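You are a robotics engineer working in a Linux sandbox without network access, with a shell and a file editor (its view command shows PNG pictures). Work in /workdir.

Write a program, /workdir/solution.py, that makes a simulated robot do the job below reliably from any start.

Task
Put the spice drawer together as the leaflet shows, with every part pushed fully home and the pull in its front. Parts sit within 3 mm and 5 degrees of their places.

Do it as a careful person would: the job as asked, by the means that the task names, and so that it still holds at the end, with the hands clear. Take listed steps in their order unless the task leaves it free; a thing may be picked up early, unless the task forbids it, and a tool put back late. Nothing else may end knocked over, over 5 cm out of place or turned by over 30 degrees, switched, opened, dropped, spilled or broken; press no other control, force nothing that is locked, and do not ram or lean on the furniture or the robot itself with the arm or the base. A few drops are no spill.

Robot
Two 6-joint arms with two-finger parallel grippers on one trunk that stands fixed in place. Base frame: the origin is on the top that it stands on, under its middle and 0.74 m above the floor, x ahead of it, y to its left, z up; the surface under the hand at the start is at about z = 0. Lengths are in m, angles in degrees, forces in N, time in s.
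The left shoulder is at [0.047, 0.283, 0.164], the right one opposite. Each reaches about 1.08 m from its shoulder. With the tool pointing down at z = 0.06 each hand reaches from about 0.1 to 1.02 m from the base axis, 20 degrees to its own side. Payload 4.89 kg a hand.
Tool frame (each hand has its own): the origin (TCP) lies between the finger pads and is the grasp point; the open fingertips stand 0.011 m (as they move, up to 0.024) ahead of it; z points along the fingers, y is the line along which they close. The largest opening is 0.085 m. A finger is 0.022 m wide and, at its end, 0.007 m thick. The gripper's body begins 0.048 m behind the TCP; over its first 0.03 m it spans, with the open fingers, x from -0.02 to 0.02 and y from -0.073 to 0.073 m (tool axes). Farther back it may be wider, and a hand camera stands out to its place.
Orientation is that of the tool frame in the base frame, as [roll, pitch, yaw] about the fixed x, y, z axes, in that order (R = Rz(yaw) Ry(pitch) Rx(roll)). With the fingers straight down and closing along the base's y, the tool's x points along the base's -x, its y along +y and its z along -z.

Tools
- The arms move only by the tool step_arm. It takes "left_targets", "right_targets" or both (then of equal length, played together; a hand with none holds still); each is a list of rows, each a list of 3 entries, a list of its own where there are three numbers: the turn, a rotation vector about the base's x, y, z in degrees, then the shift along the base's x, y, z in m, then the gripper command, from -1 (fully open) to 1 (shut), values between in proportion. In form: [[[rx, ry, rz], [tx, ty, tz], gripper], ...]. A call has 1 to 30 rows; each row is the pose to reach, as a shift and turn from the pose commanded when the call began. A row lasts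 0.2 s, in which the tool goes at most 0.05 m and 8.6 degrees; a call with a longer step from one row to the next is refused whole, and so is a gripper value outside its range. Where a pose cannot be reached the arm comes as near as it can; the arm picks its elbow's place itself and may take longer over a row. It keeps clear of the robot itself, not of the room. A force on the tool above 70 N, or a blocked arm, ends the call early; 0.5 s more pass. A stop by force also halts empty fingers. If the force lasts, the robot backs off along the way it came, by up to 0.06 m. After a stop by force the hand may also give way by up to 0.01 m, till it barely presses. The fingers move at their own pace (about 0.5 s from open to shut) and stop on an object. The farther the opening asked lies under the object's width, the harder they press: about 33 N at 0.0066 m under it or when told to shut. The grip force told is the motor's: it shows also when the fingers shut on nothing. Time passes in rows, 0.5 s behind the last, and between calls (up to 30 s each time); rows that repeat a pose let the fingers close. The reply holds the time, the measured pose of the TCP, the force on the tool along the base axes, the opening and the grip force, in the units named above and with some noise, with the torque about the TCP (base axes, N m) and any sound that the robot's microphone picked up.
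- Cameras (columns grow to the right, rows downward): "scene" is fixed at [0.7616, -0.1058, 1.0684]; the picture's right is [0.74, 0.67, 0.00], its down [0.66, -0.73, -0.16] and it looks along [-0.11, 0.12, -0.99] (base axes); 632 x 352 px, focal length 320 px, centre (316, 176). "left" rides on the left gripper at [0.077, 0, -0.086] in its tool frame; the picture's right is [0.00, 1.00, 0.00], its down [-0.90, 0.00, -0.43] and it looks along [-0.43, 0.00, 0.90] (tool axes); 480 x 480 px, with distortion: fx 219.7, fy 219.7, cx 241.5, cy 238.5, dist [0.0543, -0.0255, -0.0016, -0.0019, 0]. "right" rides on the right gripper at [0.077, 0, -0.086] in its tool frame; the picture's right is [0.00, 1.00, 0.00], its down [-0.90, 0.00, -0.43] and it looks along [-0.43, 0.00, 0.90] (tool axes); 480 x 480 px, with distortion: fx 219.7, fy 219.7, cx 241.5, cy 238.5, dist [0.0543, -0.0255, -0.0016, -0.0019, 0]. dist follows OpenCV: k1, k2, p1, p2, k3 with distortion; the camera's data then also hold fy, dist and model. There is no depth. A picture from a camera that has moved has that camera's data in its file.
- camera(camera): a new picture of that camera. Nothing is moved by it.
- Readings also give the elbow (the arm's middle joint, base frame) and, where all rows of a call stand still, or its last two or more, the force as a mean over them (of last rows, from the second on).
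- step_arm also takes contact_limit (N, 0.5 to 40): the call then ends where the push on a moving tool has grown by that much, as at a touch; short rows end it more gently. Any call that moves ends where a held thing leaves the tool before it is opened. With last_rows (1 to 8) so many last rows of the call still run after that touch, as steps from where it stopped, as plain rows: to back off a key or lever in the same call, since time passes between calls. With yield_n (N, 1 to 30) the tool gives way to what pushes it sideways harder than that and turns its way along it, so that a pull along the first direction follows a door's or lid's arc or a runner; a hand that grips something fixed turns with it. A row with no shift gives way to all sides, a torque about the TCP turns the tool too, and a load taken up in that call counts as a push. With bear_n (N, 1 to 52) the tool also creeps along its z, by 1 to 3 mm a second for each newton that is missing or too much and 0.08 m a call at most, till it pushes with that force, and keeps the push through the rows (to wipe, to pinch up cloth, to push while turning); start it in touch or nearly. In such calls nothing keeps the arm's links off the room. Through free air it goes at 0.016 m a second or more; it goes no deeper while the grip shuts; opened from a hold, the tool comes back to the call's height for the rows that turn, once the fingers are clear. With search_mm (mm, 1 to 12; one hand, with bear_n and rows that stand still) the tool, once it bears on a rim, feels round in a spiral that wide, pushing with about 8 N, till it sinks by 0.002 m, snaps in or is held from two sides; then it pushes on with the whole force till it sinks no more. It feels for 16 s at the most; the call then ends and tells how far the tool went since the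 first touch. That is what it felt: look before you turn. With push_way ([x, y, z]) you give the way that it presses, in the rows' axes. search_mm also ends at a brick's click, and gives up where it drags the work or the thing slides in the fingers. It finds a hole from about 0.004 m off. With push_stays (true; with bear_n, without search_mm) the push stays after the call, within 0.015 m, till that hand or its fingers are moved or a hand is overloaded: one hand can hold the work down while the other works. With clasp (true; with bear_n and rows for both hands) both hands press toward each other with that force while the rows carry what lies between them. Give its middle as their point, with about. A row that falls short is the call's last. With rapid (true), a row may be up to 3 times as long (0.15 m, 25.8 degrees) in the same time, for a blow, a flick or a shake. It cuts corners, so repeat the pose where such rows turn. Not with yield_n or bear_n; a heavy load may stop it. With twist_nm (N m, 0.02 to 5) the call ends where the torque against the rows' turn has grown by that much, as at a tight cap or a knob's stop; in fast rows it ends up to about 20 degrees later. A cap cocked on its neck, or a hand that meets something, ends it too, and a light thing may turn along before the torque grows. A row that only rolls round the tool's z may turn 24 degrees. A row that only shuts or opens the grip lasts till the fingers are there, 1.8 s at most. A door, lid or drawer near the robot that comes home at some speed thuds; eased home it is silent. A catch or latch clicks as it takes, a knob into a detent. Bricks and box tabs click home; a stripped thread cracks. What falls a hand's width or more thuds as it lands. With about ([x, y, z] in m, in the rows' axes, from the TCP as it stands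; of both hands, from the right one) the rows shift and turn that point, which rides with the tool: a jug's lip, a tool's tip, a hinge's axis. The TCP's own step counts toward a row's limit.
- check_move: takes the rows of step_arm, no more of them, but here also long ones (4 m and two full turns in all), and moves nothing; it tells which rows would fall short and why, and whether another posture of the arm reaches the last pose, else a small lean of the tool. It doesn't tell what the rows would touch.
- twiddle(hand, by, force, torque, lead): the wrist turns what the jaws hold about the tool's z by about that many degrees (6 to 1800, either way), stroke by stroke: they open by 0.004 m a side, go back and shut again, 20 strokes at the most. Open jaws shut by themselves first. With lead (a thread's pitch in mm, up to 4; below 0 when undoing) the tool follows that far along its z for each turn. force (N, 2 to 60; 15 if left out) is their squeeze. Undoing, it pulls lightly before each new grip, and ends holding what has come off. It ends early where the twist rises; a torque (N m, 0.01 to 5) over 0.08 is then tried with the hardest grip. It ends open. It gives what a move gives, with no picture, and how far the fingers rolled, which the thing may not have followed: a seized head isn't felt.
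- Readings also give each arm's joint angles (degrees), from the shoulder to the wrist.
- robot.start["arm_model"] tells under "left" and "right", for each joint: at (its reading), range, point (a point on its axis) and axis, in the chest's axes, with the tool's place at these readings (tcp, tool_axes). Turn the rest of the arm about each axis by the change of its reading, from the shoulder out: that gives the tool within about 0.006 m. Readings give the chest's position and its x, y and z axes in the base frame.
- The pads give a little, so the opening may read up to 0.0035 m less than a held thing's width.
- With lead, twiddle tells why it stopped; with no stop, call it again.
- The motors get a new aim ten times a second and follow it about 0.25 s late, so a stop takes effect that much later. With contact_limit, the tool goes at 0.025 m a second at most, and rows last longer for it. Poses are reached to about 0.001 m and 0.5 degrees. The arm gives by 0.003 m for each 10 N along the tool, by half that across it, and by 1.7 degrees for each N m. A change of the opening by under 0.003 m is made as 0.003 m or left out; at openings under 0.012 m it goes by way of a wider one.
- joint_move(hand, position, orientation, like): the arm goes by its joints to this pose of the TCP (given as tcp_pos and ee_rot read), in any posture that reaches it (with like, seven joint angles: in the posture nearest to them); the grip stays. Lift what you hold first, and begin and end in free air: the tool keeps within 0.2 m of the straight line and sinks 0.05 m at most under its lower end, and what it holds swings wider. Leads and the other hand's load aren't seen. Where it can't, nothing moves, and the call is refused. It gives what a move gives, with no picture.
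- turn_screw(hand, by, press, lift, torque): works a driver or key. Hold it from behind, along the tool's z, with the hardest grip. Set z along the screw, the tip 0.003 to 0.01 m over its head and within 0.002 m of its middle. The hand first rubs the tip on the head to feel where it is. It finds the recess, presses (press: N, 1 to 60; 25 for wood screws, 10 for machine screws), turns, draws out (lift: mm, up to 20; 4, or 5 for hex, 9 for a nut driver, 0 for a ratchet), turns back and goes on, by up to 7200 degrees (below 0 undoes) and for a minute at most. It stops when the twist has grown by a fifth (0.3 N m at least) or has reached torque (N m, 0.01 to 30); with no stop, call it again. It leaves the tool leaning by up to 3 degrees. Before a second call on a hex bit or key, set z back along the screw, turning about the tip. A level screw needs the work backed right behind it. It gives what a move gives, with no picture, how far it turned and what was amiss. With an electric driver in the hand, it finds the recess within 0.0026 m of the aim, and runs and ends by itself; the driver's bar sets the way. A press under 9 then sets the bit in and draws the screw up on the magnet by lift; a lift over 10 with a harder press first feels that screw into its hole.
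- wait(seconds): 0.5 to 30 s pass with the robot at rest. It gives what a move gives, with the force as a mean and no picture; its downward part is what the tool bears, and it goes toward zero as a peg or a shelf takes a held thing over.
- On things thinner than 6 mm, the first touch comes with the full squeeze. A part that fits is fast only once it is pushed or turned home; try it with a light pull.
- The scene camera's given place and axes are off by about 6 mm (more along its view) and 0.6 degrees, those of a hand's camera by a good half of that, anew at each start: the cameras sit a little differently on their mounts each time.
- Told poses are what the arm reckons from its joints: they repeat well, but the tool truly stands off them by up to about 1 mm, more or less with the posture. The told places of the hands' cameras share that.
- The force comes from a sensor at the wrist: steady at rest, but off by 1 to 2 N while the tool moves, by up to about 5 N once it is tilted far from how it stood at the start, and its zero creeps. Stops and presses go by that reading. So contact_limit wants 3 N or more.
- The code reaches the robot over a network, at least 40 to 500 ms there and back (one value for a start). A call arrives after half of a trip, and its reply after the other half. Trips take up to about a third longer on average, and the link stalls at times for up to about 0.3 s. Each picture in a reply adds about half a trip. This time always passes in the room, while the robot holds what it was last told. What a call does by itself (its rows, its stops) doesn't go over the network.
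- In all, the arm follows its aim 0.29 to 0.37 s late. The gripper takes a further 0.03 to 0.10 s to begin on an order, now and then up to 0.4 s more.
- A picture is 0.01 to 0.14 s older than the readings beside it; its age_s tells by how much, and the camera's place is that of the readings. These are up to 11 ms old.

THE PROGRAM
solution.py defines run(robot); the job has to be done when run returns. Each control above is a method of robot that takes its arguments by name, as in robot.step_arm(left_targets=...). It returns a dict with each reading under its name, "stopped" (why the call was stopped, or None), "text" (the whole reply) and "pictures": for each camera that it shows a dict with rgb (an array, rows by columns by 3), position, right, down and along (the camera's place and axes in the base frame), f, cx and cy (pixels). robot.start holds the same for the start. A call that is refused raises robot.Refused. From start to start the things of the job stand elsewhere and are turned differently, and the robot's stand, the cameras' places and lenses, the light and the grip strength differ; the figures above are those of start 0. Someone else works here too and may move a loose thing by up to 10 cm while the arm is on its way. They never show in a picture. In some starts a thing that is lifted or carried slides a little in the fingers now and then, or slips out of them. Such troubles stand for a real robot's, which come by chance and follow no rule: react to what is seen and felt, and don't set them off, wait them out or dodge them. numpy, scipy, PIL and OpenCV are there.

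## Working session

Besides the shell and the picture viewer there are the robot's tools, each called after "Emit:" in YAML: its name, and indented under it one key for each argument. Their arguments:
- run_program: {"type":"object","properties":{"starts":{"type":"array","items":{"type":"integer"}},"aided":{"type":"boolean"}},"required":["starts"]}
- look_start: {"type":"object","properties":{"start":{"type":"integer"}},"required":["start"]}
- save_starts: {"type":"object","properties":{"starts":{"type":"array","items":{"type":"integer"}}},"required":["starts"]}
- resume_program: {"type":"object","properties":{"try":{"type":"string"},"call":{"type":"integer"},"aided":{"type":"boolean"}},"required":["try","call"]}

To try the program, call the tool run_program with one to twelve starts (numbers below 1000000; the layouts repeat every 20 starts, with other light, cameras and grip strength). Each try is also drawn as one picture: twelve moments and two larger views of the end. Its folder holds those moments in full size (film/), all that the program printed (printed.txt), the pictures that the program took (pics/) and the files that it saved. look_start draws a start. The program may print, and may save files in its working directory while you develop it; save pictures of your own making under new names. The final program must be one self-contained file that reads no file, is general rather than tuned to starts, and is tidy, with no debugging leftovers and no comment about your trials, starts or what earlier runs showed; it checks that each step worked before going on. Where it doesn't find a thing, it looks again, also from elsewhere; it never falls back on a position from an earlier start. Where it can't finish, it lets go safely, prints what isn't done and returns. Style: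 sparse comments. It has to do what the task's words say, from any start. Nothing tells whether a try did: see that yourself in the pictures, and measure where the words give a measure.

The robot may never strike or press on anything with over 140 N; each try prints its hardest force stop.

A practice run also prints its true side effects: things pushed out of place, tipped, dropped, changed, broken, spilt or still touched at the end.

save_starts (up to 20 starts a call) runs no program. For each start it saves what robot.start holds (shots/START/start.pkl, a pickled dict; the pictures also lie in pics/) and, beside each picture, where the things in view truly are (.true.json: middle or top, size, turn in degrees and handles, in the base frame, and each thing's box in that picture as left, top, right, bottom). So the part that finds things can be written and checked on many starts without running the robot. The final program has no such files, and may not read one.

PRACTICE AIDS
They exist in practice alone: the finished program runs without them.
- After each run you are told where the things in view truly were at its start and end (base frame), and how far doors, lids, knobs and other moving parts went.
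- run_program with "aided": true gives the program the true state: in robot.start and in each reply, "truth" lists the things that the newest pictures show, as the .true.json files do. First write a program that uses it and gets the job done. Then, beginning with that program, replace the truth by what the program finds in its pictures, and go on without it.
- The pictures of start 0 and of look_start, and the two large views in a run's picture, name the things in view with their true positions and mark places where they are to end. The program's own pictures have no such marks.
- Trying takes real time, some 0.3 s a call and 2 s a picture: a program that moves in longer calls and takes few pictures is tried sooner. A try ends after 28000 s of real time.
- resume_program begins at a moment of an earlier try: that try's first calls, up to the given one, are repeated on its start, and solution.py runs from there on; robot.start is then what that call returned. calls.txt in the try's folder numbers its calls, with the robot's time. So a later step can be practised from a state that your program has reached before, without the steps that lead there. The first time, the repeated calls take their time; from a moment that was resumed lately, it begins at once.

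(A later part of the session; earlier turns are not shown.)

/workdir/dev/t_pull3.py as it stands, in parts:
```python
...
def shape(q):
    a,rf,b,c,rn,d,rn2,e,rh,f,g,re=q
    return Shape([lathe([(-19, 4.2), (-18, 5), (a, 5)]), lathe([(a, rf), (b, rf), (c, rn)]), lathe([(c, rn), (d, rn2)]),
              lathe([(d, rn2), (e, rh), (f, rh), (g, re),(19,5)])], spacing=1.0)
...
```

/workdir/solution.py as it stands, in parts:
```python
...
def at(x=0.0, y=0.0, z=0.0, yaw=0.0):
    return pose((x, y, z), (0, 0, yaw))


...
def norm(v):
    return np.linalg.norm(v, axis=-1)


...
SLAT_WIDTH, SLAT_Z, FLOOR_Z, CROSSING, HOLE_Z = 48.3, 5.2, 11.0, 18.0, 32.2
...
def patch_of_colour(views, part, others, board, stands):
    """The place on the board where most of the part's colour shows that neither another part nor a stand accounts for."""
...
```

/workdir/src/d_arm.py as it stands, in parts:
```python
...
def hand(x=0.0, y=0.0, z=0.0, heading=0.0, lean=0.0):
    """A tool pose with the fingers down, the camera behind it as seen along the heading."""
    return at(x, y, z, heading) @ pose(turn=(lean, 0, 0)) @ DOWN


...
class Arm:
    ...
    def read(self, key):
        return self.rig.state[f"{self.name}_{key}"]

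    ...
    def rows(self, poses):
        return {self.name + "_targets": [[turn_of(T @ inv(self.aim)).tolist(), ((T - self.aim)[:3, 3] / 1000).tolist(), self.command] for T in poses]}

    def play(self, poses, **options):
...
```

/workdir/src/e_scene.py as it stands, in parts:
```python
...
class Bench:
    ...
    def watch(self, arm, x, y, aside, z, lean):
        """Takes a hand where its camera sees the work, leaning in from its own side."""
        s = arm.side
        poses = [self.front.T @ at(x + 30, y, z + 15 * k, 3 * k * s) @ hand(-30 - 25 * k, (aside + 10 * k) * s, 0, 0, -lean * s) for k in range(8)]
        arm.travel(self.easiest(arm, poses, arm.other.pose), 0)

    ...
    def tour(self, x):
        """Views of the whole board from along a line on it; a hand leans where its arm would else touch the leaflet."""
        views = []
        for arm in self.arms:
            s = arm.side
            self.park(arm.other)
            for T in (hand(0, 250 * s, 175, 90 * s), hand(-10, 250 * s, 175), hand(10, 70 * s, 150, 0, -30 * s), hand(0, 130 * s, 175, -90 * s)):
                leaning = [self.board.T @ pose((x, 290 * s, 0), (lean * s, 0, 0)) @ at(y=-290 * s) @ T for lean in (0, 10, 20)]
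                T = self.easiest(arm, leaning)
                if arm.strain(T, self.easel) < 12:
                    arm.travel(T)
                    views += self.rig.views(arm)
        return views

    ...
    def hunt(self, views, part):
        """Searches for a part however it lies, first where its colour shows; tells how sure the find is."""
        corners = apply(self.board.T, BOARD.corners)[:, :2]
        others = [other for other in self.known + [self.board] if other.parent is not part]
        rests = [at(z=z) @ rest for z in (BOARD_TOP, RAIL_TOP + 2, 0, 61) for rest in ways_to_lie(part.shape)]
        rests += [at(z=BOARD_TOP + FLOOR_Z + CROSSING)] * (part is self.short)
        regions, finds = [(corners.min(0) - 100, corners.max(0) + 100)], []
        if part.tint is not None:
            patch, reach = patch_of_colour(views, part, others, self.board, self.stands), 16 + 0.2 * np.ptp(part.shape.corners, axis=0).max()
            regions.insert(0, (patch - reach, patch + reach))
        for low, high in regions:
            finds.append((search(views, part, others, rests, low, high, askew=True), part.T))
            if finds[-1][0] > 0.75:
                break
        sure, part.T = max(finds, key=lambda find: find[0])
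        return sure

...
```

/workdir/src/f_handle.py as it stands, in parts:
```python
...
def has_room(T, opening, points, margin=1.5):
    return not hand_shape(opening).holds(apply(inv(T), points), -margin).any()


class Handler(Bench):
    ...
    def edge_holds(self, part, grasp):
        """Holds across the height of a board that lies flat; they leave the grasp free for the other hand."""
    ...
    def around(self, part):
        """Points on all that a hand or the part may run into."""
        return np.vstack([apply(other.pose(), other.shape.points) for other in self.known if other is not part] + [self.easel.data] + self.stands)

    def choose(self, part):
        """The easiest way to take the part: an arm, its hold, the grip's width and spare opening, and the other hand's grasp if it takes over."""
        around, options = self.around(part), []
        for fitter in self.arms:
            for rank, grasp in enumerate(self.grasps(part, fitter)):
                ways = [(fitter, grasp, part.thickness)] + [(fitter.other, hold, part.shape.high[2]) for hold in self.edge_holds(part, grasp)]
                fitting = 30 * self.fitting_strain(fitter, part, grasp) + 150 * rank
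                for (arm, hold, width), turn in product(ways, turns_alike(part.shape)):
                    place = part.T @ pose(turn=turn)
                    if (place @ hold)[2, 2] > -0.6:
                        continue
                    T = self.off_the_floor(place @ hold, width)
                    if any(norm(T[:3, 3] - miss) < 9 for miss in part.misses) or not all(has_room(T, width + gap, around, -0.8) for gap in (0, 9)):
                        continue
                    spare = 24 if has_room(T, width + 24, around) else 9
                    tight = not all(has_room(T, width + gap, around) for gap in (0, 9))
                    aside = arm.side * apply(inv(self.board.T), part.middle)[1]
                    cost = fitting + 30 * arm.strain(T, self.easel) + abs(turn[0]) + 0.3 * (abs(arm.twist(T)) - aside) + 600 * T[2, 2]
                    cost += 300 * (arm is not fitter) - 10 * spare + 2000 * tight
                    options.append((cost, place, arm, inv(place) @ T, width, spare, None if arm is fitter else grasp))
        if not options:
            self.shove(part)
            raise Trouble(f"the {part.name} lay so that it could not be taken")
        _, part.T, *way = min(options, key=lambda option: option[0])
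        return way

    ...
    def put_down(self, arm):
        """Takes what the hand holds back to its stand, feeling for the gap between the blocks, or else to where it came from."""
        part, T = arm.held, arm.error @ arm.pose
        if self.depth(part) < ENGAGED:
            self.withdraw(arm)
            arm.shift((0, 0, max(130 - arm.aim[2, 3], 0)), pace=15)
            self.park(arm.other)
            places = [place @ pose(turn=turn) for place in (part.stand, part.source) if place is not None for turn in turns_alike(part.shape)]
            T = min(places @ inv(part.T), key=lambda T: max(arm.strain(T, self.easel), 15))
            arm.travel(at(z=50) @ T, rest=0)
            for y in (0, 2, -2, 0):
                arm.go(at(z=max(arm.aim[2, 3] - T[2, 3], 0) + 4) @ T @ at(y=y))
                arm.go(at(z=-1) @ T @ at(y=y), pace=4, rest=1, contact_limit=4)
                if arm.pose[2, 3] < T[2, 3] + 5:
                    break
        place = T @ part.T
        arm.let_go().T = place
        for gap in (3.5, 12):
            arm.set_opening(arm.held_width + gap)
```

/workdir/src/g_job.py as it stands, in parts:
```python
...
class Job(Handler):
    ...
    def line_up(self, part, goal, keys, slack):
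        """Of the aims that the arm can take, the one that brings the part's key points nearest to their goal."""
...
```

```bash
cd /workdir; cat src/g_job.py
```

```text
# ---------------------------------------------------------------- the job

ATTEMPTS = 8
FINGER = 7.0
NUDGES = [(0, 0), (0, 1), (0, -1), (1, 0), (-1, 0), (1, 1), (-1, -1), (1, -1), (-1, 1), (0, 2), (0, -2), (2, 0), (-2, 0)]


class Job(Handler):
    def release(self, arm):
        part = arm.let_go()
        arm.set_opening(part.thickness + 10)
        part.attach(self.front)

    def present(self, arm, T, watch, opening=None):
        """Takes a hand to the pose, where it and the other hand look at the work."""
        self.park(arm.other)
        arm.travel(T, opening, rest=0)
        self.watch(arm.other, *watch)
        self.look_at_drawer()

    def line_up(self, part, goal, keys, slack):
        """Of the aims that the arm can take, the one that brings the part's key points nearest to their goal."""
        arm = part.parent
        near, steps, options = snap(inv(arm.error) @ goal @ inv(part.T)), grid((1, 1, 1)), []
        for turn in steps:
            T = from_angles(near[:3, 3], angles_of(near) + 0.5 * turn)
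            off = inv(goal) @ arm.error @ T @ part.T
            miss = apply(off, keys) - keys + (steps @ goal[:3, :3])[:, None]
            cost = ((miss / slack) ** 2).sum(2).mean(1) + (norm(turn_of(off)) / 1.2) ** 2
            options.append((cost.min(), pose(steps[cost.argmin()]) @ T))
        return min(options, key=lambda option: option[0])[1]

    def back_off(self, arm, shift):
        arm.shift(shift, pace=8, rest=2)
        if arm.adrift:
            arm.reset_aim()
        self.look_at_drawer()

    def lower(self, part, goal, keys, slack, rims, watch):
        """Slides the part down, feeling at each rim (a height above its place) whether it has caught; the goal may depend on the rim."""
        def line(rim, nudge=(0, 0)):
            place = pose(0.7 * self.front.T[:3, :2] @ (offset + nudge)) @ goal(rim)
            T = self.line_up(part, place, np.array(keys), np.array(slack))
            T[2, 3] = (inv(arm.error) @ place @ inv(part.T))[2, 3] + rim
            return T

        def enters(rim, nudges):
            for nudge in nudges:
                if self.passes(arm, line(rim, nudge)):
                    offset[:] += nudge
                    return True
        arm, offset = part.parent, np.zeros(2)
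        self.present(arm, goal(rims[0]) @ at(z=rims[0] + 32) @ inv(part.T), watch)
        for count in (1, 5, 9, len(NUDGES)):
            below = [rim for rim in rims if line(rim)[2, 3] < arm.pose[2, 3] + 1]
            if all(enters(rim, NUDGES[:count]) for rim in below):
                if part is self.short and not self.passes(arm, line(CROSSING)):
                    return self.seat(part)
                if not arm.go(at(z=2) @ line(0), pace=5, rest=1, contact_limit=12):
                    arm.go(at(z=-2.5) @ line(0), at(z=float(part is self.long)) @ line(0), pace=1.5, rest=1)
                    return self.seat(part)
                if arm.pose[2, 3] < line(rims[-1] - 12)[2, 3]:
                    return self.seat(part, wedged=True)
            self.back_off(arm, (0, 0, 6))
        raise Trouble(f"the {part.name} does not go in")

    def seat(self, part, wedged=False):
        """Lets go of a part that has been lowered, and helps it on till it is seen to be home."""
        arm = part.parent
        self.release(arm)
        if wedged:
            self.press(arm, part)
        for _ in range(5):
            arm.shift((0, 0, 60), pace=20, rest=2)
            if self.look_at_drawer(part, (3, 3, 12, 0, 0, 0)) and self.is_home(part, 7):
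                return
            if part is self.short and part.T[2, 3] > FLOOR_Z + CROSSING / 2:
                self.jiggle(arm)
            else:
                self.press(arm, part)
        raise Trouble(f"the {part.name} is not home")

    def press(self, arm, part):
        """Pushes a part down with the shut fingertips; a side next to its dovetail, where it can't wedge."""
        grasp = hand(-18) if part in self.sides.values() else part.grasp
        T = inv(arm.error) @ self.front.T @ part.home @ at(z=part.shape.high[2] + fingertip(0) - grasp[2, 3]) @ grasp
        arm.travel(at(z=48) @ T, 0, rest=0)
        arm.go(at(z=-6) @ T, pace=5, contact_limit=15)

    def jiggle(self, arm):
        """Moves the long divider about in its dados, so that the short one, which rests on it, drops into its notch."""
        grasp = hand(0, -42, 32, -90)
        self.square_sides(-0.3, 2.8, 2)
        self.present(arm, at(z=50) @ self.long.pose() @ grasp, (35, 0, 101, 110, 35), 24)
        T = snap(inv(arm.error) @ self.long.pose() @ grasp)
        if not arm.go(T, pace=5, contact_limit=6):
            arm.set_opening(0)
            strokes = [(0, 1), (0, -1), (0, 1), (0, 0), (2, 0), (-2, 0), (2, 0), (0, 0)]
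            arm.go(*(pose(self.front.T[:3, :2] @ stroke) @ T for stroke in strokes for _ in range(2)), pace=1.5)
            arm.set_opening(16)

    def passes(self, arm, T):
        """Whether the tool gets down through this pose; if not, it lifts the part off the rim again."""
        if not arm.go(at(z=max(arm.aim[2, 3] - T[2, 3] - 8, 2)) @ T, at(z=2) @ T, pace=5, rest=3, contact_limit=5):
            force, torque = arm.force, arm.torque
            stopped = arm.go(at(z=-3.5) @ T, pace=4, rest=3, contact_limit=5)
            if not stopped and (arm.force - force)[2] < 2.2 and abs((arm.torque - torque) @ T[:3, 1]) < 0.12:
                return True
        arm.go(at(z=3) @ arm.pose, pace=8, rest=1)
        if arm.adrift:
            arm.reset_aim()
        return False

    def fit_side(self, part):
        # The side keeps its shoulder off the front till that is below the front's top.
        def goal(rim):
            return self.front.T @ part.home @ at(-2.2 if rim > 55 else -0.3, 0, 0, -0.3 * np.sign(part.home[1, 3]))
        self.lower(part, goal, [(0, 0, 5.4)], (0.5, 0.3, 9), [58, 52.6], (36, part.home[1, 3], 72, 108, 40))

    def square_sides(self, least, most, each):
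        """The sides swivel in their dovetails; pinches them straight till their spread at the back, summed and each, is within bounds."""
        def side_at(s, spread):
            return self.sides[s].home @ at(yaw=s * np.degrees(spread / BACK_DADO))
        for _ in range(6):
            out = self.spread(BACK_DADO)
            if least < sum(out.values()) < most and max(map(abs, out.values())) < each:
                return
            target = (least + most) / 4
            s = max(out, key=out.get)
            s = s if out[s] > target + 0.8 else -s
            arm, side = self.arms[s < 0], self.sides[s]
            place = side_at(s, target)
            T = self.front.T @ place @ hand(-132, 0, 62)
            self.park(arm.other)
            arm.travel(at(z=40) @ T, 30)
            self.look_at_drawer()
            T = inv(arm.error) @ self.front.T @ place @ hand(-132, 0, 62)
            if not arm.go(at(z=25) @ T, T, pace=5, contact_limit=6):
                arm.set_opening(0)
                arm.set_opening(26)
                side.T = place
                self.sides[-s].T = side_at(-s, max(out[-s], -1.1 - target))
            arm.shift((0, 0, 60), pace=20)
            self.watch(arm.other, 15, 0, 75, 130, 30)
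            self.look_at_drawer()
        raise Trouble("the sides do not stand square")

    def brace(self, arm, part):
        finger = self.bracing(arm, part, part.grasp)
        arm.travel(pose((10 if part.shape is SLAT else -10) * self.front.T[:3, 0]) @ finger, 0, rest=0)
        arm.go(inv(arm.error) @ finger, pace=4, rest=3)
        self.look_at_drawer(part if part.parent is self.front else None, (6, 0, 0, 0, 0, 0))

    def fit_slat(self, part):
        def aim(depth, y=0, yaw=0, tilt=0, z=0):
            goal = self.across(SIDE_END, SLAT_Z) @ pose((depth - SLAT_WIDTH / 2, y, z + 0.5), (tilt, 0, yaw))
            return self.line_up(part, goal, corners, np.array((3, 0.8, 0.4)))
        arm = part.parent
        corners = np.array([(SLAT_WIDTH / 2, y, 3) for y in (56.3, -56.3)])
        self.present(arm, self.across(SIDE_END, SLAT_Z) @ at(-36, 0, 4) @ inv(part.T), (-110, 0, 101, 100, 35))
        self.brace(arm.other, part)
        for nudge in NUDGES[:1] + NUDGES[:5]:
            gap = sum(self.spread(SIDE_END).values()) / 2
            if gap > 2.4 or self.depth(part) > ENGAGED:
                break
            # One corner goes in first and then moves toward its groove's bottom, which leaves the other room.
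            way = [(-7, gap + 0.2, -3.5), (0.5, gap + 0.2, -3.5), (0.5, 3 - gap, -3.5), (5, 1.5 - gap, 0), (9, 0, 0), (39, 0, 0)]
            arm.go(aim(*way[0], *nudge), pace=4, rest=2)
            arm.go(*(aim(*step, *nudge) for step in way[1:]), pace=2.5, rest=1, contact_limit=9)
            self.look_at_drawer()
            ends = np.array([apply(inv(side.pose()) @ part.pose(), corner) * (1, s, 1) for (s, side), corner in zip(self.sides.items(), corners)])
            if ends[:, 0].min() > SIDE_END + 14 and ends[:, 1].min() > -3.6:
                self.release(arm)
                return self.push_slat(arm, part)
            self.back_off(arm, (SIDE_END - 6 - ends[:, 0].max()) * self.front.T[:3, 0])
        raise Trouble(f"the {part.name} does not go into the grooves")

    def push_slat(self, arm, part):
        """Pushes a slat that lies in the grooves home, in strokes, for the fingertips stick to its edge and bear down on it."""
        def finger(x, goal, z=0):
            lean = np.clip(35 + 0.2 * goal, 5, 28)
            edge = pose((x - SLAT_WIDTH / 2, 0, 3.5 + 0.16 * lean + z), (0, -lean, 0))
            return inv(arm.error) @ self.front.T @ edge @ hand(-FINGER, 0, fingertip(0), -90 * arm.side)
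        end = part.home[0, 3]
        for force in (10, 12, 16, 20):
            x = part.T[0, 3]
            arm.go(at(z=16) @ arm.aim, finger(x - 7, x, 20), pace=20)
            arm.set_opening(0)
            for goal in [*np.arange(x + 18, end - 10, 35), end + 4 + 0.5 * force]:
                sag = 2.5 * (x < SIDE_END + 3)
                if arm.go(finger(x - 6, goal, -sag), finger(goal, goal), pace=5, contact_limit=force):
                    break
                x = goal
            tip = apply(inv(self.front.T) @ arm.error @ arm.pose, (0, 0, fingertip(0)))
            part.T = at(min(tip[0] + FINGER + SLAT_WIDTH / 2 + 4, end), 0, SLAT_Z)
            x = min(part.T[0, 3] - 8, -70)
            arm.go(pose(-6 * self.front.T[:3, 0]) @ arm.aim, finger(x, x, 68), pace=20, rest=2)
            if self.look_at_drawer(part, (15, 0, 0, 0, 0, 0)) and -1.2 < part.T[0, 3] - end < 3:
                return
        raise Trouble(f"the {part.name} is not home")

    def fit_back(self, part):
        self.lower(part, lambda rim: self.place_of(part), [(0, 55, 0), (0, -55, 0)], (0.3, 0.6, 9), [52], (-45, 0, 101, 110, 35))

    def fit_long(self, part):
        def goal(rim):
            T = self.place_of(part)
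            return T @ at(y=np.clip((inv(T) @ self.across(CROSS_DADO, FLOOR_Z))[1, 3], -0.4, 0.4))
        self.lower(part, goal, [(0, 75, 0), (0, -75, 0)], (0.3, 0.5, 9), [47, 40.6], (-5, 0, 80, 115, 40))

    def fit_short(self, part):
        def goal(rim):
            T = self.place_of(part)
            return T @ at(*np.clip((inv(T) @ self.long.pose())[:2, 3], -0.8, 0.8) * (0.4 if rim > CROSSING else 1))
        self.lower(part, goal, [(0, 54, 0), (0, -54, 0)], (0.3, 0.3, 9), [41], (35, 0, 101, 110, 35))

    def fit_pull(self, part):
        arm, watch = part.parent, (125, 0, 75, 85, 40)
        self.present(arm, self.front.T @ part.home @ at(36) @ inv(part.T), watch)
        self.brace(arm.other, part)
        for nudge in NUDGES[:1] + NUDGES[:5]:
            before, *way = (self.line_up(part, self.front.T @ at(16 + x, 0, HOLE_Z) @ at(0, *nudge), np.array([(-19, 0, 0)]), np.array((3, 0.3, 0.3)))
                            for x in (15, 11, -12))
            arm.go(before, pace=5, rest=2)
            arm.go(*way, pace=3, contact_limit=15)
            self.look_at_drawer(hidden=True)
            if (inv(self.front.T @ part.home) @ part.pose())[0, 3] < 5:
                break
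            self.back_off(arm, 20 * self.front.T[:3, 0])
        else:
            raise Trouble("the pull does not go into its hole")
        self.release(arm)
        arm.shift((0, 0, 70), pace=20)
        arm.other.shift(-8 * self.front.T[:3, 0], pace=8)
        self.park(arm)
        self.watch(arm.other, *watch)
        if not (self.look_at_drawer(part, (12, 0, 0, 0, 0, 0)) and self.is_home(part, 2.2)):
            raise Trouble("the pull is not home")

    def resume(self, part):
        """Goes on with a part that has been found again, if it is in the drawer; tells whether it is home then."""
        part.T = min((part.T @ pose(turn=turn) for turn in turns_alike(part.shape)), key=lambda T: distance(T, self.front.T @ part.home))
        part.attach(self.front)
        if part.shape is SLAT and self.depth(part) > ENGAGED:
            arm = min(self.arms, key=lambda arm: self.fitting_strain(arm, part, self.grasps(part, arm)[0]))
            part.grasp = self.grasps(part, arm)[0]
            self.park(arm.other)
            arm.travel(at(z=50) @ self.letting_go(part, part.grasp), 0)
            self.brace(arm.other, part)
            self.push_slat(arm, part)
        elif not self.is_home(part, 2.2 if part is self.pull else 7):
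            part.attach(None)
        return part.parent is self.front

    def install(self, part, attempt):
        if attempt or not (part.known and self.front.known):
            self.recover(part, attempt)
            if self.resume(part):
                return
        if len(self.drawer) <= 3 and self.front.stand is not None and distance(self.front.T, self.front.stand) > 20:
            self.pick(self.front)
            self.put_down(self.front.parent)
            self.inspect()
        if len(self.drawer) > 2:
            self.square_sides({SLAT: -1.2, BACK: -0.3}.get(part.shape, -2), 3, 4.5)
        self.pick(part)
        if part.shape is SLAT and part.source[2, 2] < 0.9995:
            # A slat that lay askew is not held level enough for the grooves.
            self.put_down(part.parent)
            self.pick(part)
        fitting = {SLAT: self.fit_slat, BACK: self.fit_back, LONG: self.fit_long, SHORT: self.fit_short, PULL: self.fit_pull}
        fitting.get(part.shape, self.fit_side)(part)

    def finish(self, attempt):
        if attempt:
            self.recover(self.front, attempt)
        else:
            self.inspect()
        self.square_sides(-1.5, 2.2, 1.3)
        for part in self.parts[1:]:
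            if not self.is_home(part, 2.8):
                raise Trouble(f"the {part.name} is not in its place")

    def inspect(self):
        for arm in self.arms:
            self.park(arm)
        for arm in self.arms:
            self.watch(arm, -45, 0, 101, 110, 35)
        self.look_at_drawer()

    def clear_hands(self, attempt):
        for arm in self.arms[::(-1) ** attempt]:
            if arm.blocked:
                arm.blocked = False
                self.park(arm.other)
        for arm in sorted(self.arms[::(-1) ** attempt], key=lambda arm: bool(arm.held)):
            if arm.held:
                self.put_down(arm)
            self.park(arm)

    def recover(self, part, attempt):
        """Empties the hands and finds out anew how things stand."""
        self.clear_hands(attempt)
        part.attach(None)
        self.seek(part)
        if len(self.drawer) > 1:
            self.inspect()

    def persist(self, step, *arguments):
        for attempt in range(ATTEMPTS):
            try:
                return step(*arguments, attempt)
            except (Trouble, self.rig.robot.Refused, ValueError) as trouble:
                reason = trouble
        raise Trouble(reason)


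def run(robot):
    job = Job(robot)
    left = job.parts[1:]
    try:
        job.calibrate()
        job.persist(job.survey)
        while left:
            job.persist(job.install, left[0])
            left.pop(0)
        job.persist(job.finish)
        print("The drawer is put together.")
    except Trouble as trouble:
        print(f"Not finished: {trouble}. Still to set in: {', '.join(part.name for part in left) or 'nothing'}.")
    try:
        job.persist(job.clear_hands)
    except Trouble as trouble:
        print(f"The hands are not clear: {trouble}.")
```

```bash
cd /workdir; sed -i 's/\btrial(/try_fit(/g' src/*.py; sed -i 's/\btrial(/try_fit(/g' dev/*.py 2>/dev/null
cat src/*.py > /tmp/before.py
python3 - <<'EOF'
import re
def sub(path, old, new):
    s = open(path).read()
    assert s.count(old) == 1, (path, old, s.count(old))
    open(path, 'w').write(s.replace(old, new))
sub('src/d_arm.py', '''((T - self.aim)[:3, 3] / 1000).tolist(), self.command] for T in poses]}''',
 '''((T - self.aim)[:3, 3] / 1000).tolist(), self.command]
                                         for T in poses]}''')
sub('src/e_scene.py', '''(aside + 10 * k) * s, 0, 0, -lean * s) for k in range(8)]''', '''(aside + 10 * k) * s, 0, 0, -lean * s)
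                 for k in range(8)]''')
sub('src/e_scene.py', '''hand(-10, 250 * s, 175), hand(10, 70 * s''', '''hand(-10, 250 * s, 175),
                      hand(10, 70 * s''')
sub('src/e_scene.py', '''            patch, reach = patch_of_colour(views, part, others, self.board, self.stands), 16 + 0.2 * np.ptp(part.shape.corners, axis=0).max()''',
'''            patch = patch_of_colour(views, part, others, self.board, self.stands)
            reach = 16 + 0.2 * np.ptp(part.shape.corners, axis=0).max()''')
sub('src/f_handle.py', '''for other in self.known if other is not part] + [self.easel.data] + self.stands)''',
'''for other in self.known if other is not part]
                         + [self.easel.data] + self.stands)''')
sub('src/f_handle.py', '''"""The easiest way to take the part: an arm, its hold, the grip's width and spare opening, and the other hand's grasp if it takes over."""''',
'''"""The easiest way to take the part: arm, hold, width, spare opening, and the other hand's grasp if that takes over."""''')
sub('src/f_handle.py', '''[(fitter, grasp, part.thickness)] + [(fitter.other, hold, part.shape.high[2]) for hold in self.edge_holds(part, grasp)]''',
'''[(fitter, grasp, part.thickness)] + [(fitter.other, hold, part.shape.high[2])
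                                                            for hold in self.edge_holds(part, grasp)]''')
sub('src/f_handle.py', '''                    if any(norm(T[:3, 3] - miss) < 9 for miss in part.misses) or not all(has_room(T, width + gap, around, -0.8) for gap in (0, 9)):
                        continue
''', '''                    if any(norm(T[:3, 3] - miss) < 9 for miss in part.misses):
                        continue
                    if not all(has_room(T, width + gap, around, -0.8) for gap in (0, 9)):
                        continue
''')
sub('src/f_handle.py', '''for place in (part.stand, part.source) if place is not None for turn''', '''for place in (part.stand, part.source) if place is not None
                      for turn''')
sub('src/g_job.py', '''corner) * (1, s, 1) for (s, side), corner''', '''corner) * (1, s, 1)
                             for (s, side), corner''')
sub('src/g_job.py', '''            before, *way = (self.line_up(part, self.front.T @ at(16 + x, 0, HOLE_Z) @ at(0, *nudge), np.array([(-19, 0, 0)]), np.array((3, 0.3, 0.3)))
                            for x in (15, 11, -12))''', '''            before, *way = (self.line_up(part, self.front.T @ at(16 + x, 0, HOLE_Z) @ at(0, *nudge),
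                                         np.array([(-19, 0, 0)]), np.array((3, 0.3, 0.3))) for x in (15, 11, -12))''')
EOF
cat src/*.py > solution.py; python3 -m py_compile solution.py && echo compiled
python3 - <<'EOF'
import ast, difflib
a = ast.unparse(ast.parse(open('/tmp/before.py').read())).splitlines()
b = ast.unparse(ast.parse(open('/workdir/solution.py').read())).splitlines()
for l in difflib.unified_diff(a, b, lineterm='', n=0): print(l[:200])
EOF
awk 'length>140 {print FNR": "length}' solution.py; wc -l solution.py; grep -n "open(\|truth\|pickle\|imwrite\|print(" solution.py; cp solution.py bak/solution_063.py; cp -r src bak/src_063; md5sum solution.py
```

```text
compiled
--- 
+++ 
@@ -928 +928,2 @@
-            patch, reach = (patch_of_colour(views, part, others, self.board, self.stands), 16 + 0.2 * np.ptp(part.shape.corners, axis=0).max())
+            patch = patch_of_colour(views, part, others, self.board, self.stands)
+            reach = 16 + 0.2 * np.ptp(part.shape.corners, axis=0).max()
@@ -1059 +1060 @@
-        """The easiest way to take the part: an arm, its hold, the grip's width and spare opening, and the other hand's grasp if it takes over."""
+        """The easiest way to take the part: arm, hold, width, spare opening, and the other hand's grasp if that takes over."""
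@@ -1070 +1071,3 @@
-                    if any((norm(T[:3, 3] - miss) < 9 for miss in part.misses)) or not all((has_room(T, width + gap, around, -0.8) for gap in (0, 9))):
+                    if any((norm(T[:3, 3] - miss) < 9 for miss in part.misses)):
+                        continue
+                    if not all((has_room(T, width + gap, around, -0.8) for gap in (0, 9))):
1668 solution.py
1662:        print("The drawer is put together.")
1664:        print(f"Not finished: {trouble}. Still to set in: {', '.join(part.name for part in left) or 'nothing'}.")
1668:        print(f"The hands are not clear: {trouble}.")
820efaffe897729a7d7b2bb341739cc4  solution.py
```

Emit:
run_program:
  starts: [212,213,214,215,216,217,218,219,220,221,222,223]
  aided: false

```text
start 212: the program ran to its end; ended at 868 s after 353 calls; force stops 0; side effects: none; picture: runs/063_start212/film.png
truly, at the start (base frame, m): left drawer side middle [0.471, -0.115, 0.035], turned 90.0 degrees; right drawer side middle [0.471, 0.205, 0.035], turned 90.0 degrees; cedar bottom slat middle [0.405, -0.255, 0.021], turned 93.0 degrees; cedar bottom slat middle [0.49, -0.255, 0.021], turned 88.0 degrees; cedar bottom slat middle [0.575, -0.255, 0.021], turned 92.0 degrees; ash drawer back middle [0.39, 0.335, 0.035], turned 90.0 degrees; long cherry divider middle [0.45, 0.345, 0.027], turned 90.0 degrees; short cherry divider middle [0.51, 0.335, 0.027], turned 90.0 degrees; turned beech pull middle [0.599, 0.301, 0.022], turned 90.0 degrees; walnut drawer front middle [0.564, 0.045, 0.038], turned 90.0 degrees; spice drawer kit board middle [0.5, 0.045, 0.011], turned 90.0 degrees; spice drawer leaflet middle [0.182, 0.109, 0.133], turned 96.0 degrees
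truly, at the end (base frame, m): left drawer side middle [0.48, -0.014, 0.035], turned 90.0 degrees; right drawer side middle [0.48, 0.1, 0.035], turned 90.0 degrees; cedar bottom slat middle [0.439, 0.042, 0.017], turned 90.0 degrees; cedar bottom slat middle [0.535, 0.043, 0.017], turned 90.0 degrees; cedar bottom slat middle [0.487, 0.043, 0.017], turned 90.0 degrees; ash drawer back middle [0.409, 0.042, 0.035], turned 90.0 degrees; long cherry divider middle [0.487, 0.042, 0.038], turned 0.0 degrees; short cherry divider middle [0.487, 0.043, 0.038], turned 90.0 degrees; turned beech pull middle [0.585, 0.043, 0.04], turned 92.0 degrees
The drawer is put together.

start 213: the program ran to its end; ended at 828 s after 376 calls; force stops 0; side effects: none; picture: runs/063_start213/film.png
truly, at the start (base frame, m): left drawer side middle [0.521, -0.065, 0.035], turned 90.0 degrees; right drawer side middle [0.521, 0.255, 0.035], turned 90.0 degrees; cedar bottom slat middle [0.455, -0.205, 0.021], turned 93.0 degrees; cedar bottom slat middle [0.54, -0.205, 0.021], turned 88.0 degrees; cedar bottom slat middle [0.625, -0.205, 0.021], turned 92.0 degrees; ash drawer back middle [0.44, 0.385, 0.035], turned 90.0 degrees; long cherry divider middle [0.5, 0.395, 0.027], turned 90.0 degrees; short cherry divider middle [0.56, 0.385, 0.027], turned 90.0 degrees; turned beech pull middle [0.649, 0.351, 0.022], turned 90.0 degrees; walnut drawer front middle [0.614, 0.095, 0.038], turned 90.0 degrees; spice drawer kit board middle [0.55, 0.095, 0.011], turned 90.0 degrees; spice drawer leaflet middle [0.215, 0.003, 0.133], turned 78.0 degrees
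truly, at the end (base frame, m): left drawer side middle [0.502, 0.043, 0.035], turned 87.0 degrees; right drawer side middle [0.508, 0.158, 0.035], turned 87.0 degrees; cedar bottom slat middle [0.464, 0.102, 0.017], turned 87.0 degrees; cedar bottom slat middle [0.56, 0.098, 0.017], turned 87.0 degrees; cedar bottom slat middle [0.512, 0.1, 0.017], turned 87.0 degrees; ash drawer back middle [0.434, 0.103, 0.035], turned 87.0 degrees; long cherry divider middle [0.511, 0.099, 0.038], turned -3.0 degrees; short cherry divider middle [0.511, 0.099, 0.038], turned -93.0 degrees; turned beech pull middle [0.61, 0.095, 0.04], turned 88.0 degrees
The drawer is put together.

start 214: the program ran to its end; ended at 707 s after 292 calls; force stops 0; side effects: none; picture: runs/063_start214/film.png
truly, at the start (base frame, m): left drawer side middle [0.521, -0.115, 0.035], turned 90.0 degrees; right drawer side middle [0.521, 0.205, 0.035], turned 90.0 degrees; cedar bottom slat middle [0.455, -0.255, 0.021], turned 93.0 degrees; cedar bottom slat middle [0.54, -0.255, 0.021], turned 88.0 degrees; cedar bottom slat middle [0.625, -0.255, 0.021], turned 92.0 degrees; ash drawer back middle [0.44, 0.335, 0.035], turned 90.0 degrees; long cherry divider middle [0.5, 0.345, 0.027], turned 90.0 degrees; short cherry divider middle [0.56, 0.335, 0.027], turned 90.0 degrees; turned beech pull middle [0.649, 0.301, 0.022], turned 90.0 degrees; walnut drawer front middle [0.614, 0.045, 0.038], turned 90.0 degrees; spice drawer kit board middle [0.55, 0.045, 0.011], turned 90.0 degrees; spice drawer leaflet middle [0.236, 0.02, 0.133], turned 85.0 degrees
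truly, at the end (base frame, m): left drawer side middle [0.528, -0.01, 0.035], turned 88.0 degrees; right drawer side middle [0.532, 0.104, 0.035], turned 88.0 degrees; cedar bottom slat middle [0.537, 0.047, 0.017], turned 88.0 degrees; cedar bottom slat middle [0.585, 0.045, 0.017], turned 88.0 degrees; cedar bottom slat middle [0.489, 0.048, 0.017], turned 88.0 degrees; ash drawer back middle [0.459, 0.049, 0.035], turned 88.0 degrees; long cherry divider middle [0.537, 0.047, 0.038], turned -2.0 degrees; short cherry divider middle [0.537, 0.047, 0.038], turned -92.0 degrees; turned beech pull middle [0.635, 0.043, 0.04], turned 89.0 degrees
The drawer is put together.

start 215: the program ran to its end; ended at 750 s after 313 calls; force stops 0; side effects: none; picture: runs/063_start215/film.png
truly, at the start (base frame, m): left drawer side middle [0.521, -0.115, 0.035], turned 90.0 degrees; right drawer side middle [0.521, 0.205, 0.035], turned 90.0 degrees; cedar bottom slat middle [0.455, -0.255, 0.021], turned 93.0 degrees; cedar bottom slat middle [0.54, -0.255, 0.021], turned 88.0 degrees; cedar bottom slat middle [0.625, -0.255, 0.021], turned 92.0 degrees; ash drawer back middle [0.44, 0.335, 0.035], turned 90.0 degrees; long cherry divider middle [0.5, 0.345, 0.027], turned 90.0 degrees; short cherry divider middle [0.56, 0.335, 0.027], turned 90.0 degrees; turned beech pull middle [0.649, 0.301, 0.022], turned 90.0 degrees; walnut drawer front middle [0.614, 0.045, 0.038], turned 90.0 degrees; spice drawer kit board middle [0.55, 0.045, 0.011], turned 90.0 degrees
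truly, at the end (base frame, m): left drawer side middle [0.514, -0.004, 0.035], turned 85.0 degrees; right drawer side middle [0.523, 0.11, 0.035], turned 85.0 degrees; cedar bottom slat middle [0.477, 0.057, 0.017], turned 85.0 degrees; cedar bottom slat middle [0.573, 0.049, 0.017], turned 85.0 degrees; cedar bottom slat middle [0.525, 0.053, 0.017], turned 85.0 degrees; ash drawer back middle [0.448, 0.059, 0.035], turned 85.0 degrees; long cherry divider middle [0.525, 0.052, 0.038], turned -5.0 degrees; short cherry divider middle [0.525, 0.052, 0.038], turned -95.0 degrees; turned beech pull middle [0.623, 0.044, 0.04], turned 86.0 degrees
The drawer is put together.

start 216: the program ran to its end; ended at 878 s after 399 calls; force stops 0; side effects: none; picture: runs/063_start216/film.png
truly, at the start (base frame, m): left drawer side middle [0.521, -0.115, 0.035], turned 90.0 degrees; right drawer side middle [0.521, 0.205, 0.035], turned 90.0 degrees; cedar bottom slat middle [0.455, -0.255, 0.021], turned 93.0 degrees; cedar bottom slat middle [0.54, -0.255, 0.021], turned 88.0 degrees; cedar bottom slat middle [0.625, -0.255, 0.021], turned 92.0 degrees; ash drawer back middle [0.44, 0.335, 0.035], turned 90.0 degrees; long cherry divider middle [0.5, 0.345, 0.027], turned 90.0 degrees; short cherry divider middle [0.56, 0.335, 0.027], turned 90.0 degrees; turned beech pull middle [0.649, 0.301, 0.022], turned 90.0 degrees; walnut drawer front middle [0.614, 0.045, 0.038], turned 90.0 degrees; spice drawer kit board middle [0.55, 0.045, 0.011], turned 90.0 degrees; spice drawer leaflet middle [0.208, 0.013, 0.133], turned 105.0 degrees
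truly, at the end (base frame, m): left drawer side middle [0.52, -0.019, 0.035], turned 95.0 degrees; right drawer side middle [0.51, 0.094, 0.035], turned 95.0 degrees; cedar bottom slat middle [0.473, 0.033, 0.017], turned 95.0 degrees; cedar bottom slat middle [0.569, 0.042, 0.017], turned -85.0 degrees; cedar bottom slat middle [0.521, 0.038, 0.017], turned 95.0 degrees; ash drawer back middle [0.444, 0.031, 0.035], turned 95.0 degrees; long cherry divider middle [0.521, 0.038, 0.038], turned 5.0 degrees; short cherry divider middle [0.521, 0.038, 0.038], turned -85.0 degrees; turned beech pull middle [0.619, 0.047, 0.04], turned 95.0 degrees
The drawer is put together.

start 217: the program ran to its end; ended at 645 s after 280 calls; force stops 0; side effects: none; picture: runs/063_start217/film.png
truly, at the start (base frame, m): left drawer side middle [0.521, -0.065, 0.035], turned 90.0 degrees; right drawer side middle [0.521, 0.255, 0.035], turned 90.0 degrees; cedar bottom slat middle [0.455, -0.205, 0.021], turned 93.0 degrees; cedar bottom slat middle [0.54, -0.205, 0.021], turned 88.0 degrees; cedar bottom slat middle [0.625, -0.205, 0.021], turned 92.0 degrees; ash drawer back middle [0.44, 0.385, 0.035], turned 90.0 degrees; long cherry divider middle [0.5, 0.395, 0.027], turned 90.0 degrees; short cherry divider middle [0.56, 0.385, 0.027], turned 90.0 degrees; turned beech pull middle [0.649, 0.351, 0.022], turned 90.0 degrees; walnut drawer front middle [0.614, 0.095, 0.038], turned 90.0 degrees; spice drawer kit board middle [0.55, 0.095, 0.011], turned 90.0 degrees; spice drawer leaflet middle [0.227, 0.141, 0.133], turned 83.0 degrees
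truly, at the end (base frame, m): left drawer side middle [0.526, 0.037, 0.035], turned 91.0 degrees; right drawer side middle [0.524, 0.151, 0.035], turned 91.0 degrees; cedar bottom slat middle [0.484, 0.092, 0.017], turned 91.0 degrees; cedar bottom slat middle [0.58, 0.095, 0.017], turned 91.0 degrees; cedar bottom slat middle [0.532, 0.094, 0.017], turned 91.0 degrees; ash drawer back middle [0.454, 0.092, 0.035], turned 91.0 degrees; long cherry divider middle [0.532, 0.094, 0.038], turned 1.0 degrees; short cherry divider middle [0.532, 0.094, 0.038], turned -89.0 degrees; turned beech pull middle [0.63, 0.096, 0.04], turned 92.0 degrees
The drawer is put together.

start 218: the program ran to its end; ended at 689 s after 324 calls; force stops 0; side effects: none; picture: runs/063_start218/film.png
truly, at the start (base frame, m): left drawer side middle [0.521, -0.115, 0.035], turned 90.0 degrees; right drawer side middle [0.521, 0.205, 0.035], turned 90.0 degrees; cedar bottom slat middle [0.455, -0.255, 0.021], turned 93.0 degrees; cedar bottom slat middle [0.54, -0.255, 0.021], turned 88.0 degrees; cedar bottom slat middle [0.625, -0.255, 0.021], turned 92.0 degrees; ash drawer back middle [0.44, 0.335, 0.035], turned 90.0 degrees; long cherry divider middle [0.5, 0.345, 0.027], turned 90.0 degrees; short cherry divider middle [0.56, 0.335, 0.027], turned 90.0 degrees; turned beech pull middle [0.649, 0.301, 0.022], turned 90.0 degrees; walnut drawer front middle [0.614, 0.045, 0.038], turned 90.0 degrees; spice drawer kit board middle [0.55, 0.045, 0.011], turned 90.0 degrees; spice drawer leaflet middle [0.207, -0.016, 0.133], turned 86.0 degrees
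truly, at the end (base frame, m): left drawer side middle [0.526, -0.011, 0.035], turned 89.0 degrees; right drawer side middle [0.528, 0.104, 0.035], turned 89.0 degrees; cedar bottom slat middle [0.486, 0.047, 0.017], turned 89.0 degrees; cedar bottom slat middle [0.582, 0.045, 0.017], turned 89.0 degrees; cedar bottom slat middle [0.534, 0.046, 0.017], turned 89.0 degrees; ash drawer back middle [0.456, 0.048, 0.035], turned 89.0 degrees; long cherry divider middle [0.534, 0.046, 0.038], turned 179.0 degrees; short cherry divider middle [0.533, 0.046, 0.038], turned -91.0 degrees; turned beech pull middle [0.632, 0.044, 0.04], turned 89.0 degrees
The drawer is put together.

start 219: the program ran to its end; ended at 934 s after 367 calls; force stops 0; side effects: none; picture: runs/063_start219/film.png
truly, at the start (base frame, m): left drawer side middle [0.521, -0.265, 0.035], turned 90.0 degrees; right drawer side middle [0.521, 0.055, 0.035], turned 90.0 degrees; cedar bottom slat middle [0.455, -0.405, 0.021], turned 93.0 degrees; cedar bottom slat middle [0.54, -0.405, 0.021], turned 88.0 degrees; cedar bottom slat middle [0.625, -0.405, 0.021], turned 92.0 degrees; ash drawer back middle [0.44, 0.185, 0.035], turned 90.0 degrees; long cherry divider middle [0.5, 0.195, 0.027], turned 90.0 degrees; short cherry divider middle [0.56, 0.185, 0.027], turned 90.0 degrees; turned beech pull middle [0.649, 0.151, 0.022], turned 90.0 degrees; walnut drawer front middle [0.614, -0.105, 0.038], turned 90.0 degrees; spice drawer leaflet middle [0.204, -0.042, 0.133], turned 77.0 degrees; spice drawer kit board middle [0.55, -0.105, 0.011], turned 90.0 degrees
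truly, at the end (base frame, m): left drawer side middle [0.531, -0.162, 0.035], turned 92.0 degrees; right drawer side middle [0.527, -0.048, 0.035], turned 92.0 degrees; cedar bottom slat middle [0.536, -0.105, 0.017], turned -88.0 degrees; cedar bottom slat middle [0.584, -0.104, 0.017], turned -88.0 degrees; cedar bottom slat middle [0.488, -0.107, 0.017], turned -88.0 degrees; ash drawer back middle [0.458, -0.108, 0.035], turned 92.0 degrees; long cherry divider middle [0.535, -0.105, 0.038], turned 2.0 degrees; short cherry divider middle [0.535, -0.105, 0.038], turned 92.0 degrees; turned beech pull middle [0.634, -0.102, 0.04], turned 92.0 degrees
The drawer is put together.

start 220: the program ran to its end; ended at 625 s after 293 calls; force stops 0; side effects: none; picture: runs/063_start220/film.png
truly, at the start (base frame, m): left drawer side middle [0.521, -0.115, 0.035], turned 90.0 degrees; right drawer side middle [0.521, 0.205, 0.035], turned 90.0 degrees; cedar bottom slat middle [0.455, -0.255, 0.021], turned 93.0 degrees; cedar bottom slat middle [0.54, -0.255, 0.021], turned 88.0 degrees; cedar bottom slat middle [0.625, -0.255, 0.021], turned 92.0 degrees; ash drawer back middle [0.44, 0.335, 0.035], turned 90.0 degrees; long cherry divider middle [0.5, 0.345, 0.027], turned 90.0 degrees; short cherry divider middle [0.56, 0.335, 0.027], turned 90.0 degrees; turned beech pull middle [0.649, 0.301, 0.022], turned 90.0 degrees; walnut drawer front middle [0.614, 0.045, 0.038], turned 90.0 degrees; spice drawer kit board middle [0.55, 0.045, 0.011], turned 90.0 degrees; spice drawer leaflet middle [0.231, 0.133, 0.133], turned 81.0 degrees
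truly, at the end (base frame, m): left drawer side middle [0.534, -0.012, 0.035], turned 90.0 degrees; right drawer side middle [0.534, 0.102, 0.035], turned 90.0 degrees; cedar bottom slat middle [0.541, 0.045, 0.017], turned 90.0 degrees; cedar bottom slat middle [0.589, 0.045, 0.017], turned 90.0 degrees; cedar bottom slat middle [0.493, 0.045, 0.017], turned 90.0 degrees; ash drawer back middle [0.463, 0.045, 0.035], turned 90.0 degrees; long cherry divider middle [0.541, 0.045, 0.038], turned 0.0 degrees; short cherry divider middle [0.541, 0.046, 0.038], turned -90.0 degrees; turned beech pull middle [0.64, 0.045, 0.04], turned 90.0 degrees
The drawer is put together.

start 221: the program ran to its end; ended at 623 s after 290 calls; force stops 0; side effects: none; picture: runs/063_start221/film.png
truly, at the start (base frame, m): left drawer side middle [0.521, -0.115, 0.035], turned 90.0 degrees; right drawer side middle [0.521, 0.205, 0.035], turned 90.0 degrees; cedar bottom slat middle [0.455, -0.255, 0.021], turned 93.0 degrees; cedar bottom slat middle [0.54, -0.255, 0.021], turned 88.0 degrees; cedar bottom slat middle [0.625, -0.255, 0.021], turned 92.0 degrees; ash drawer back middle [0.44, 0.335, 0.035], turned 90.0 degrees; long cherry divider middle [0.5, 0.345, 0.027], turned 90.0 degrees; short cherry divider middle [0.56, 0.335, 0.027], turned 90.0 degrees; turned beech pull middle [0.649, 0.301, 0.022], turned 90.0 degrees; walnut drawer front middle [0.614, 0.045, 0.038], turned 90.0 degrees; spice drawer kit board middle [0.55, 0.045, 0.011], turned 90.0 degrees; spice drawer leaflet middle [0.199, 0.046, 0.133], turned 91.0 degrees
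truly, at the end (base frame, m): left drawer side middle [0.534, -0.012, 0.035], turned 91.0 degrees; right drawer side middle [0.532, 0.103, 0.035], turned 91.0 degrees; cedar bottom slat middle [0.492, 0.045, 0.017], turned 91.0 degrees; cedar bottom slat middle [0.588, 0.046, 0.017], turned 91.0 degrees; cedar bottom slat middle [0.54, 0.046, 0.017], turned 91.0 degrees; ash drawer back middle [0.462, 0.044, 0.035], turned 91.0 degrees; long cherry divider middle [0.54, 0.045, 0.038], turned 1.0 degrees; short cherry divider middle [0.54, 0.045, 0.038], turned -89.0 degrees; turned beech pull middle [0.638, 0.047, 0.04], turned 93.0 degrees
The drawer is put together.

start 222: the program ran to its end; ended at 694 s after 283 calls; force stops 0; side effects: none; picture: runs/063_start222/film.png
truly, at the start (base frame, m): left drawer side middle [0.521, -0.165, 0.035], turned 90.0 degrees; right drawer side middle [0.521, 0.155, 0.035], turned 90.0 degrees; cedar bottom slat middle [0.455, -0.305, 0.021], turned 93.0 degrees; cedar bottom slat middle [0.54, -0.305, 0.021], turned 88.0 degrees; cedar bottom slat middle [0.625, -0.305, 0.021], turned 92.0 degrees; ash drawer back middle [0.44, 0.285, 0.035], turned 90.0 degrees; long cherry divider middle [0.5, 0.295, 0.027], turned 90.0 degrees; short cherry divider middle [0.56, 0.285, 0.027], turned 90.0 degrees; turned beech pull middle [0.649, 0.251, 0.022], turned 90.0 degrees; walnut drawer front middle [0.614, -0.005, 0.038], turned 90.0 degrees; spice drawer kit board middle [0.55, -0.005, 0.011], turned 90.0 degrees; spice drawer leaflet middle [0.203, -0.023, 0.133], turned 90.0 degrees
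truly, at the end (base frame, m): left drawer side middle [0.534, -0.064, 0.035], turned 93.0 degrees; right drawer side middle [0.529, 0.051, 0.035], turned 92.0 degrees; cedar bottom slat middle [0.49, -0.009, 0.017], turned -88.0 degrees; cedar bottom slat middle [0.586, -0.005, 0.017], turned -88.0 degrees; cedar bottom slat middle [0.538, -0.006, 0.017], turned -88.0 degrees; ash drawer back middle [0.461, -0.01, 0.035], turned 92.0 degrees; long cherry divider middle [0.538, -0.007, 0.038], turned 2.0 degrees; short cherry divider middle [0.538, -0.007, 0.038], turned -88.0 degrees; turned beech pull middle [0.637, -0.003, 0.04], turned 91.0 degrees
The drawer is put together.

start 223: the program ran to its end; ended at 668 s after 268 calls; force stops 0; side effects: none; picture: runs/063_start223/film.png
truly, at the start (base frame, m): left drawer side middle [0.521, -0.115, 0.035], turned 90.0 degrees; right drawer side middle [0.521, 0.205, 0.035], turned 90.0 degrees; cedar bottom slat middle [0.455, -0.255, 0.021], turned 93.0 degrees; cedar bottom slat middle [0.54, -0.255, 0.021], turned 88.0 degrees; cedar bottom slat middle [0.625, -0.255, 0.021], turned 92.0 degrees; ash drawer back middle [0.44, 0.335, 0.035], turned 90.0 degrees; long cherry divider middle [0.5, 0.345, 0.027], turned 90.0 degrees; short cherry divider middle [0.56, 0.335, 0.027], turned 90.0 degrees; turned beech pull middle [0.649, 0.301, 0.022], turned 90.0 degrees; walnut drawer front middle [0.614, 0.045, 0.038], turned 90.0 degrees; spice drawer kit board middle [0.55, 0.045, 0.011], turned 90.0 degrees; spice drawer leaflet middle [0.217, 0.027, 0.133], turned 76.0 degrees
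truly, at the end (base frame, m): left drawer side middle [0.526, -0.012, 0.035], turned 89.0 degrees; right drawer side middle [0.529, 0.103, 0.035], turned 88.0 degrees; cedar bottom slat middle [0.534, 0.045, 0.017], turned 88.0 degrees; cedar bottom slat middle [0.582, 0.044, 0.017], turned 88.0 degrees; cedar bottom slat middle [0.486, 0.046, 0.017], turned 88.0 degrees; ash drawer back middle [0.457, 0.047, 0.035], turned 88.0 degrees; long cherry divider middle [0.534, 0.045, 0.038], turned -2.0 degrees; short cherry divider middle [0.534, 0.045, 0.038], turned -92.0 degrees; turned beech pull middle [0.633, 0.042, 0.04], turned 89.0 degrees
The drawer is put together.
```

```bash
cd /workdir; ls runs/063_start212; head -c 1500 runs/063_start212/calls.txt; echo; cat runs/063_start212/printed.txt; ls dev; ls runs/063_start212/film; ls runs/063_start212/pics | wc -l
```

```text
calls.txt
film
film.png
pics
printed.txt
solution.py
1 5.7 s step_arm
2 11.2 s step_arm
3 11.4 s camera
4 11.8 s camera
5 17.8 s step_arm
6 24.7 s step_arm
7 26.6 s step_arm
8 26.9 s camera
9 31.3 s step_arm
10 31.6 s camera
11 34.6 s step_arm
12 34.8 s camera
13 39.3 s step_arm
14 39.6 s camera
15 43.6 s step_arm
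16 48.2 s step_arm
17 48.5 s camera
18 52.9 s step_arm
19 53.2 s camera
20 56.2 s step_arm
21 56.5 s camera
22 60.9 s step_arm
23 61.2 s camera
24 92.2 s step_arm
25 92.4 s camera
26 93.8 s step_arm
27 96.7 s step_arm
28 98.2 s step_arm
29 99.5 s step_arm
30 101.8 s step_arm
31 107.0 s step_arm
32 107.2 s camera
33 107.6 s camera
34 111.2 s step_arm
35 113.1 s step_arm
36 115.0 s step_arm
37 116.9 s step_arm
38 120.0 s step_arm
39 122.3 s step_arm
40 123.6 s step_arm
41 125.5 s step_arm
42 125.8 s camera
43 126.2 s camera
44 130.6 s step_arm
45 133.9 s step_arm
46 134.2 s camera
47 135.6 s step_arm
48 138.5 s step_arm
49 139.8 s step_arm
50 141.1 s step_arm
51 142.8 s step_arm
52 144.1 s step_arm
53 145.2 s joint_move
54 149.3 s step_arm
55 150.5 s step_arm
56 151.6 s joint_move
57 156.1 s step_arm
58 156.3 s camera
59 160.8 s step_arm
60 161.1 s camera
61 164.2 s step_arm
62 164.4 s camera
63 168.8 s step_arm
64 169.1 s camera
65 173.1 s step_arm
66 177.7 s step_arm
67 178.0 s camera
68 182.4 s step_arm
69 182.7 s camera
70 185.7 s step_arm
71 186.0 s camera
72 190.5 s step_arm
73 190.8 s camera
74 215.2 s step_arm
75 219.8 s step_arm
76 224.6 s step_arm
77 224.8 s camera
78 225.2 s camera
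79 230.2 s step_arm
80 233.
The drawer is put together.
cams.pkl
cross.py
dbg.py
dims.py
e1.py
e10.py
e11.py
e12.py
e13.py
e14.py
e15.py
e16.py
e17.py
e18.py
e2.py
e3.py
e4.py
e5.py
e6.py
e7.py
e8.py
e9.py
ev.sh
hooks.py
l.py
layouts.pkl
lib.py
mk.sh
mont.py
o1.py
off.py
ortho.py
pl.sh
raw.py
seats.pkl
seekcases.pkl
seekcases.py
sub.py
sum.py
survey_only.py
t_bench.py
t_board.py
t_cal.py
t_cal2.py
t_chock.py
t_choice.py
t_choose.py
t_d3.py
t_dado.py
t_dado2.py
t_drag.py
t_flip.py
t_flip2.py
t_h2.py
t_h3.py
t_held.py
t_hole.py
t_lay.py
t_leaf.py
t_leaf2.py
t_leaf3.py
t_leaf4.py
t_leaf5.py
t_leaf6.py
t_leaf7.py
t_leaf8.py
t_lens.py
t_lens2.py
t_look.py
t_mouth.py
t_near.py
t_pads.py
t_pads2.py
t_pads3.py
t_pads4.py
t_pads5.py
t_park.py
t_patch.py
t_post.py
t_pull.py
t_pull2.py
t_pull3.py
t_pull4.py
t_rear.py
t_recal.py
t_res.py
t_roll.py
t_s2.py
t_s3.py
t_score.py
t_seek.py
t_sidey.py
t_slat.py
t_strain.py
t_strain2.py
t_survey.py
t_tint.py
t_watch.py
t_watch2.py
t_why.py
tries.py
00_0s.png
01_25s.png
02_56s.png
03_113s.png
04_149s.png
05_215s.png
06_292s.png
07_373s.png
08_467s.png
09_584s.png
10_722s.png
11_868s.png
208
```

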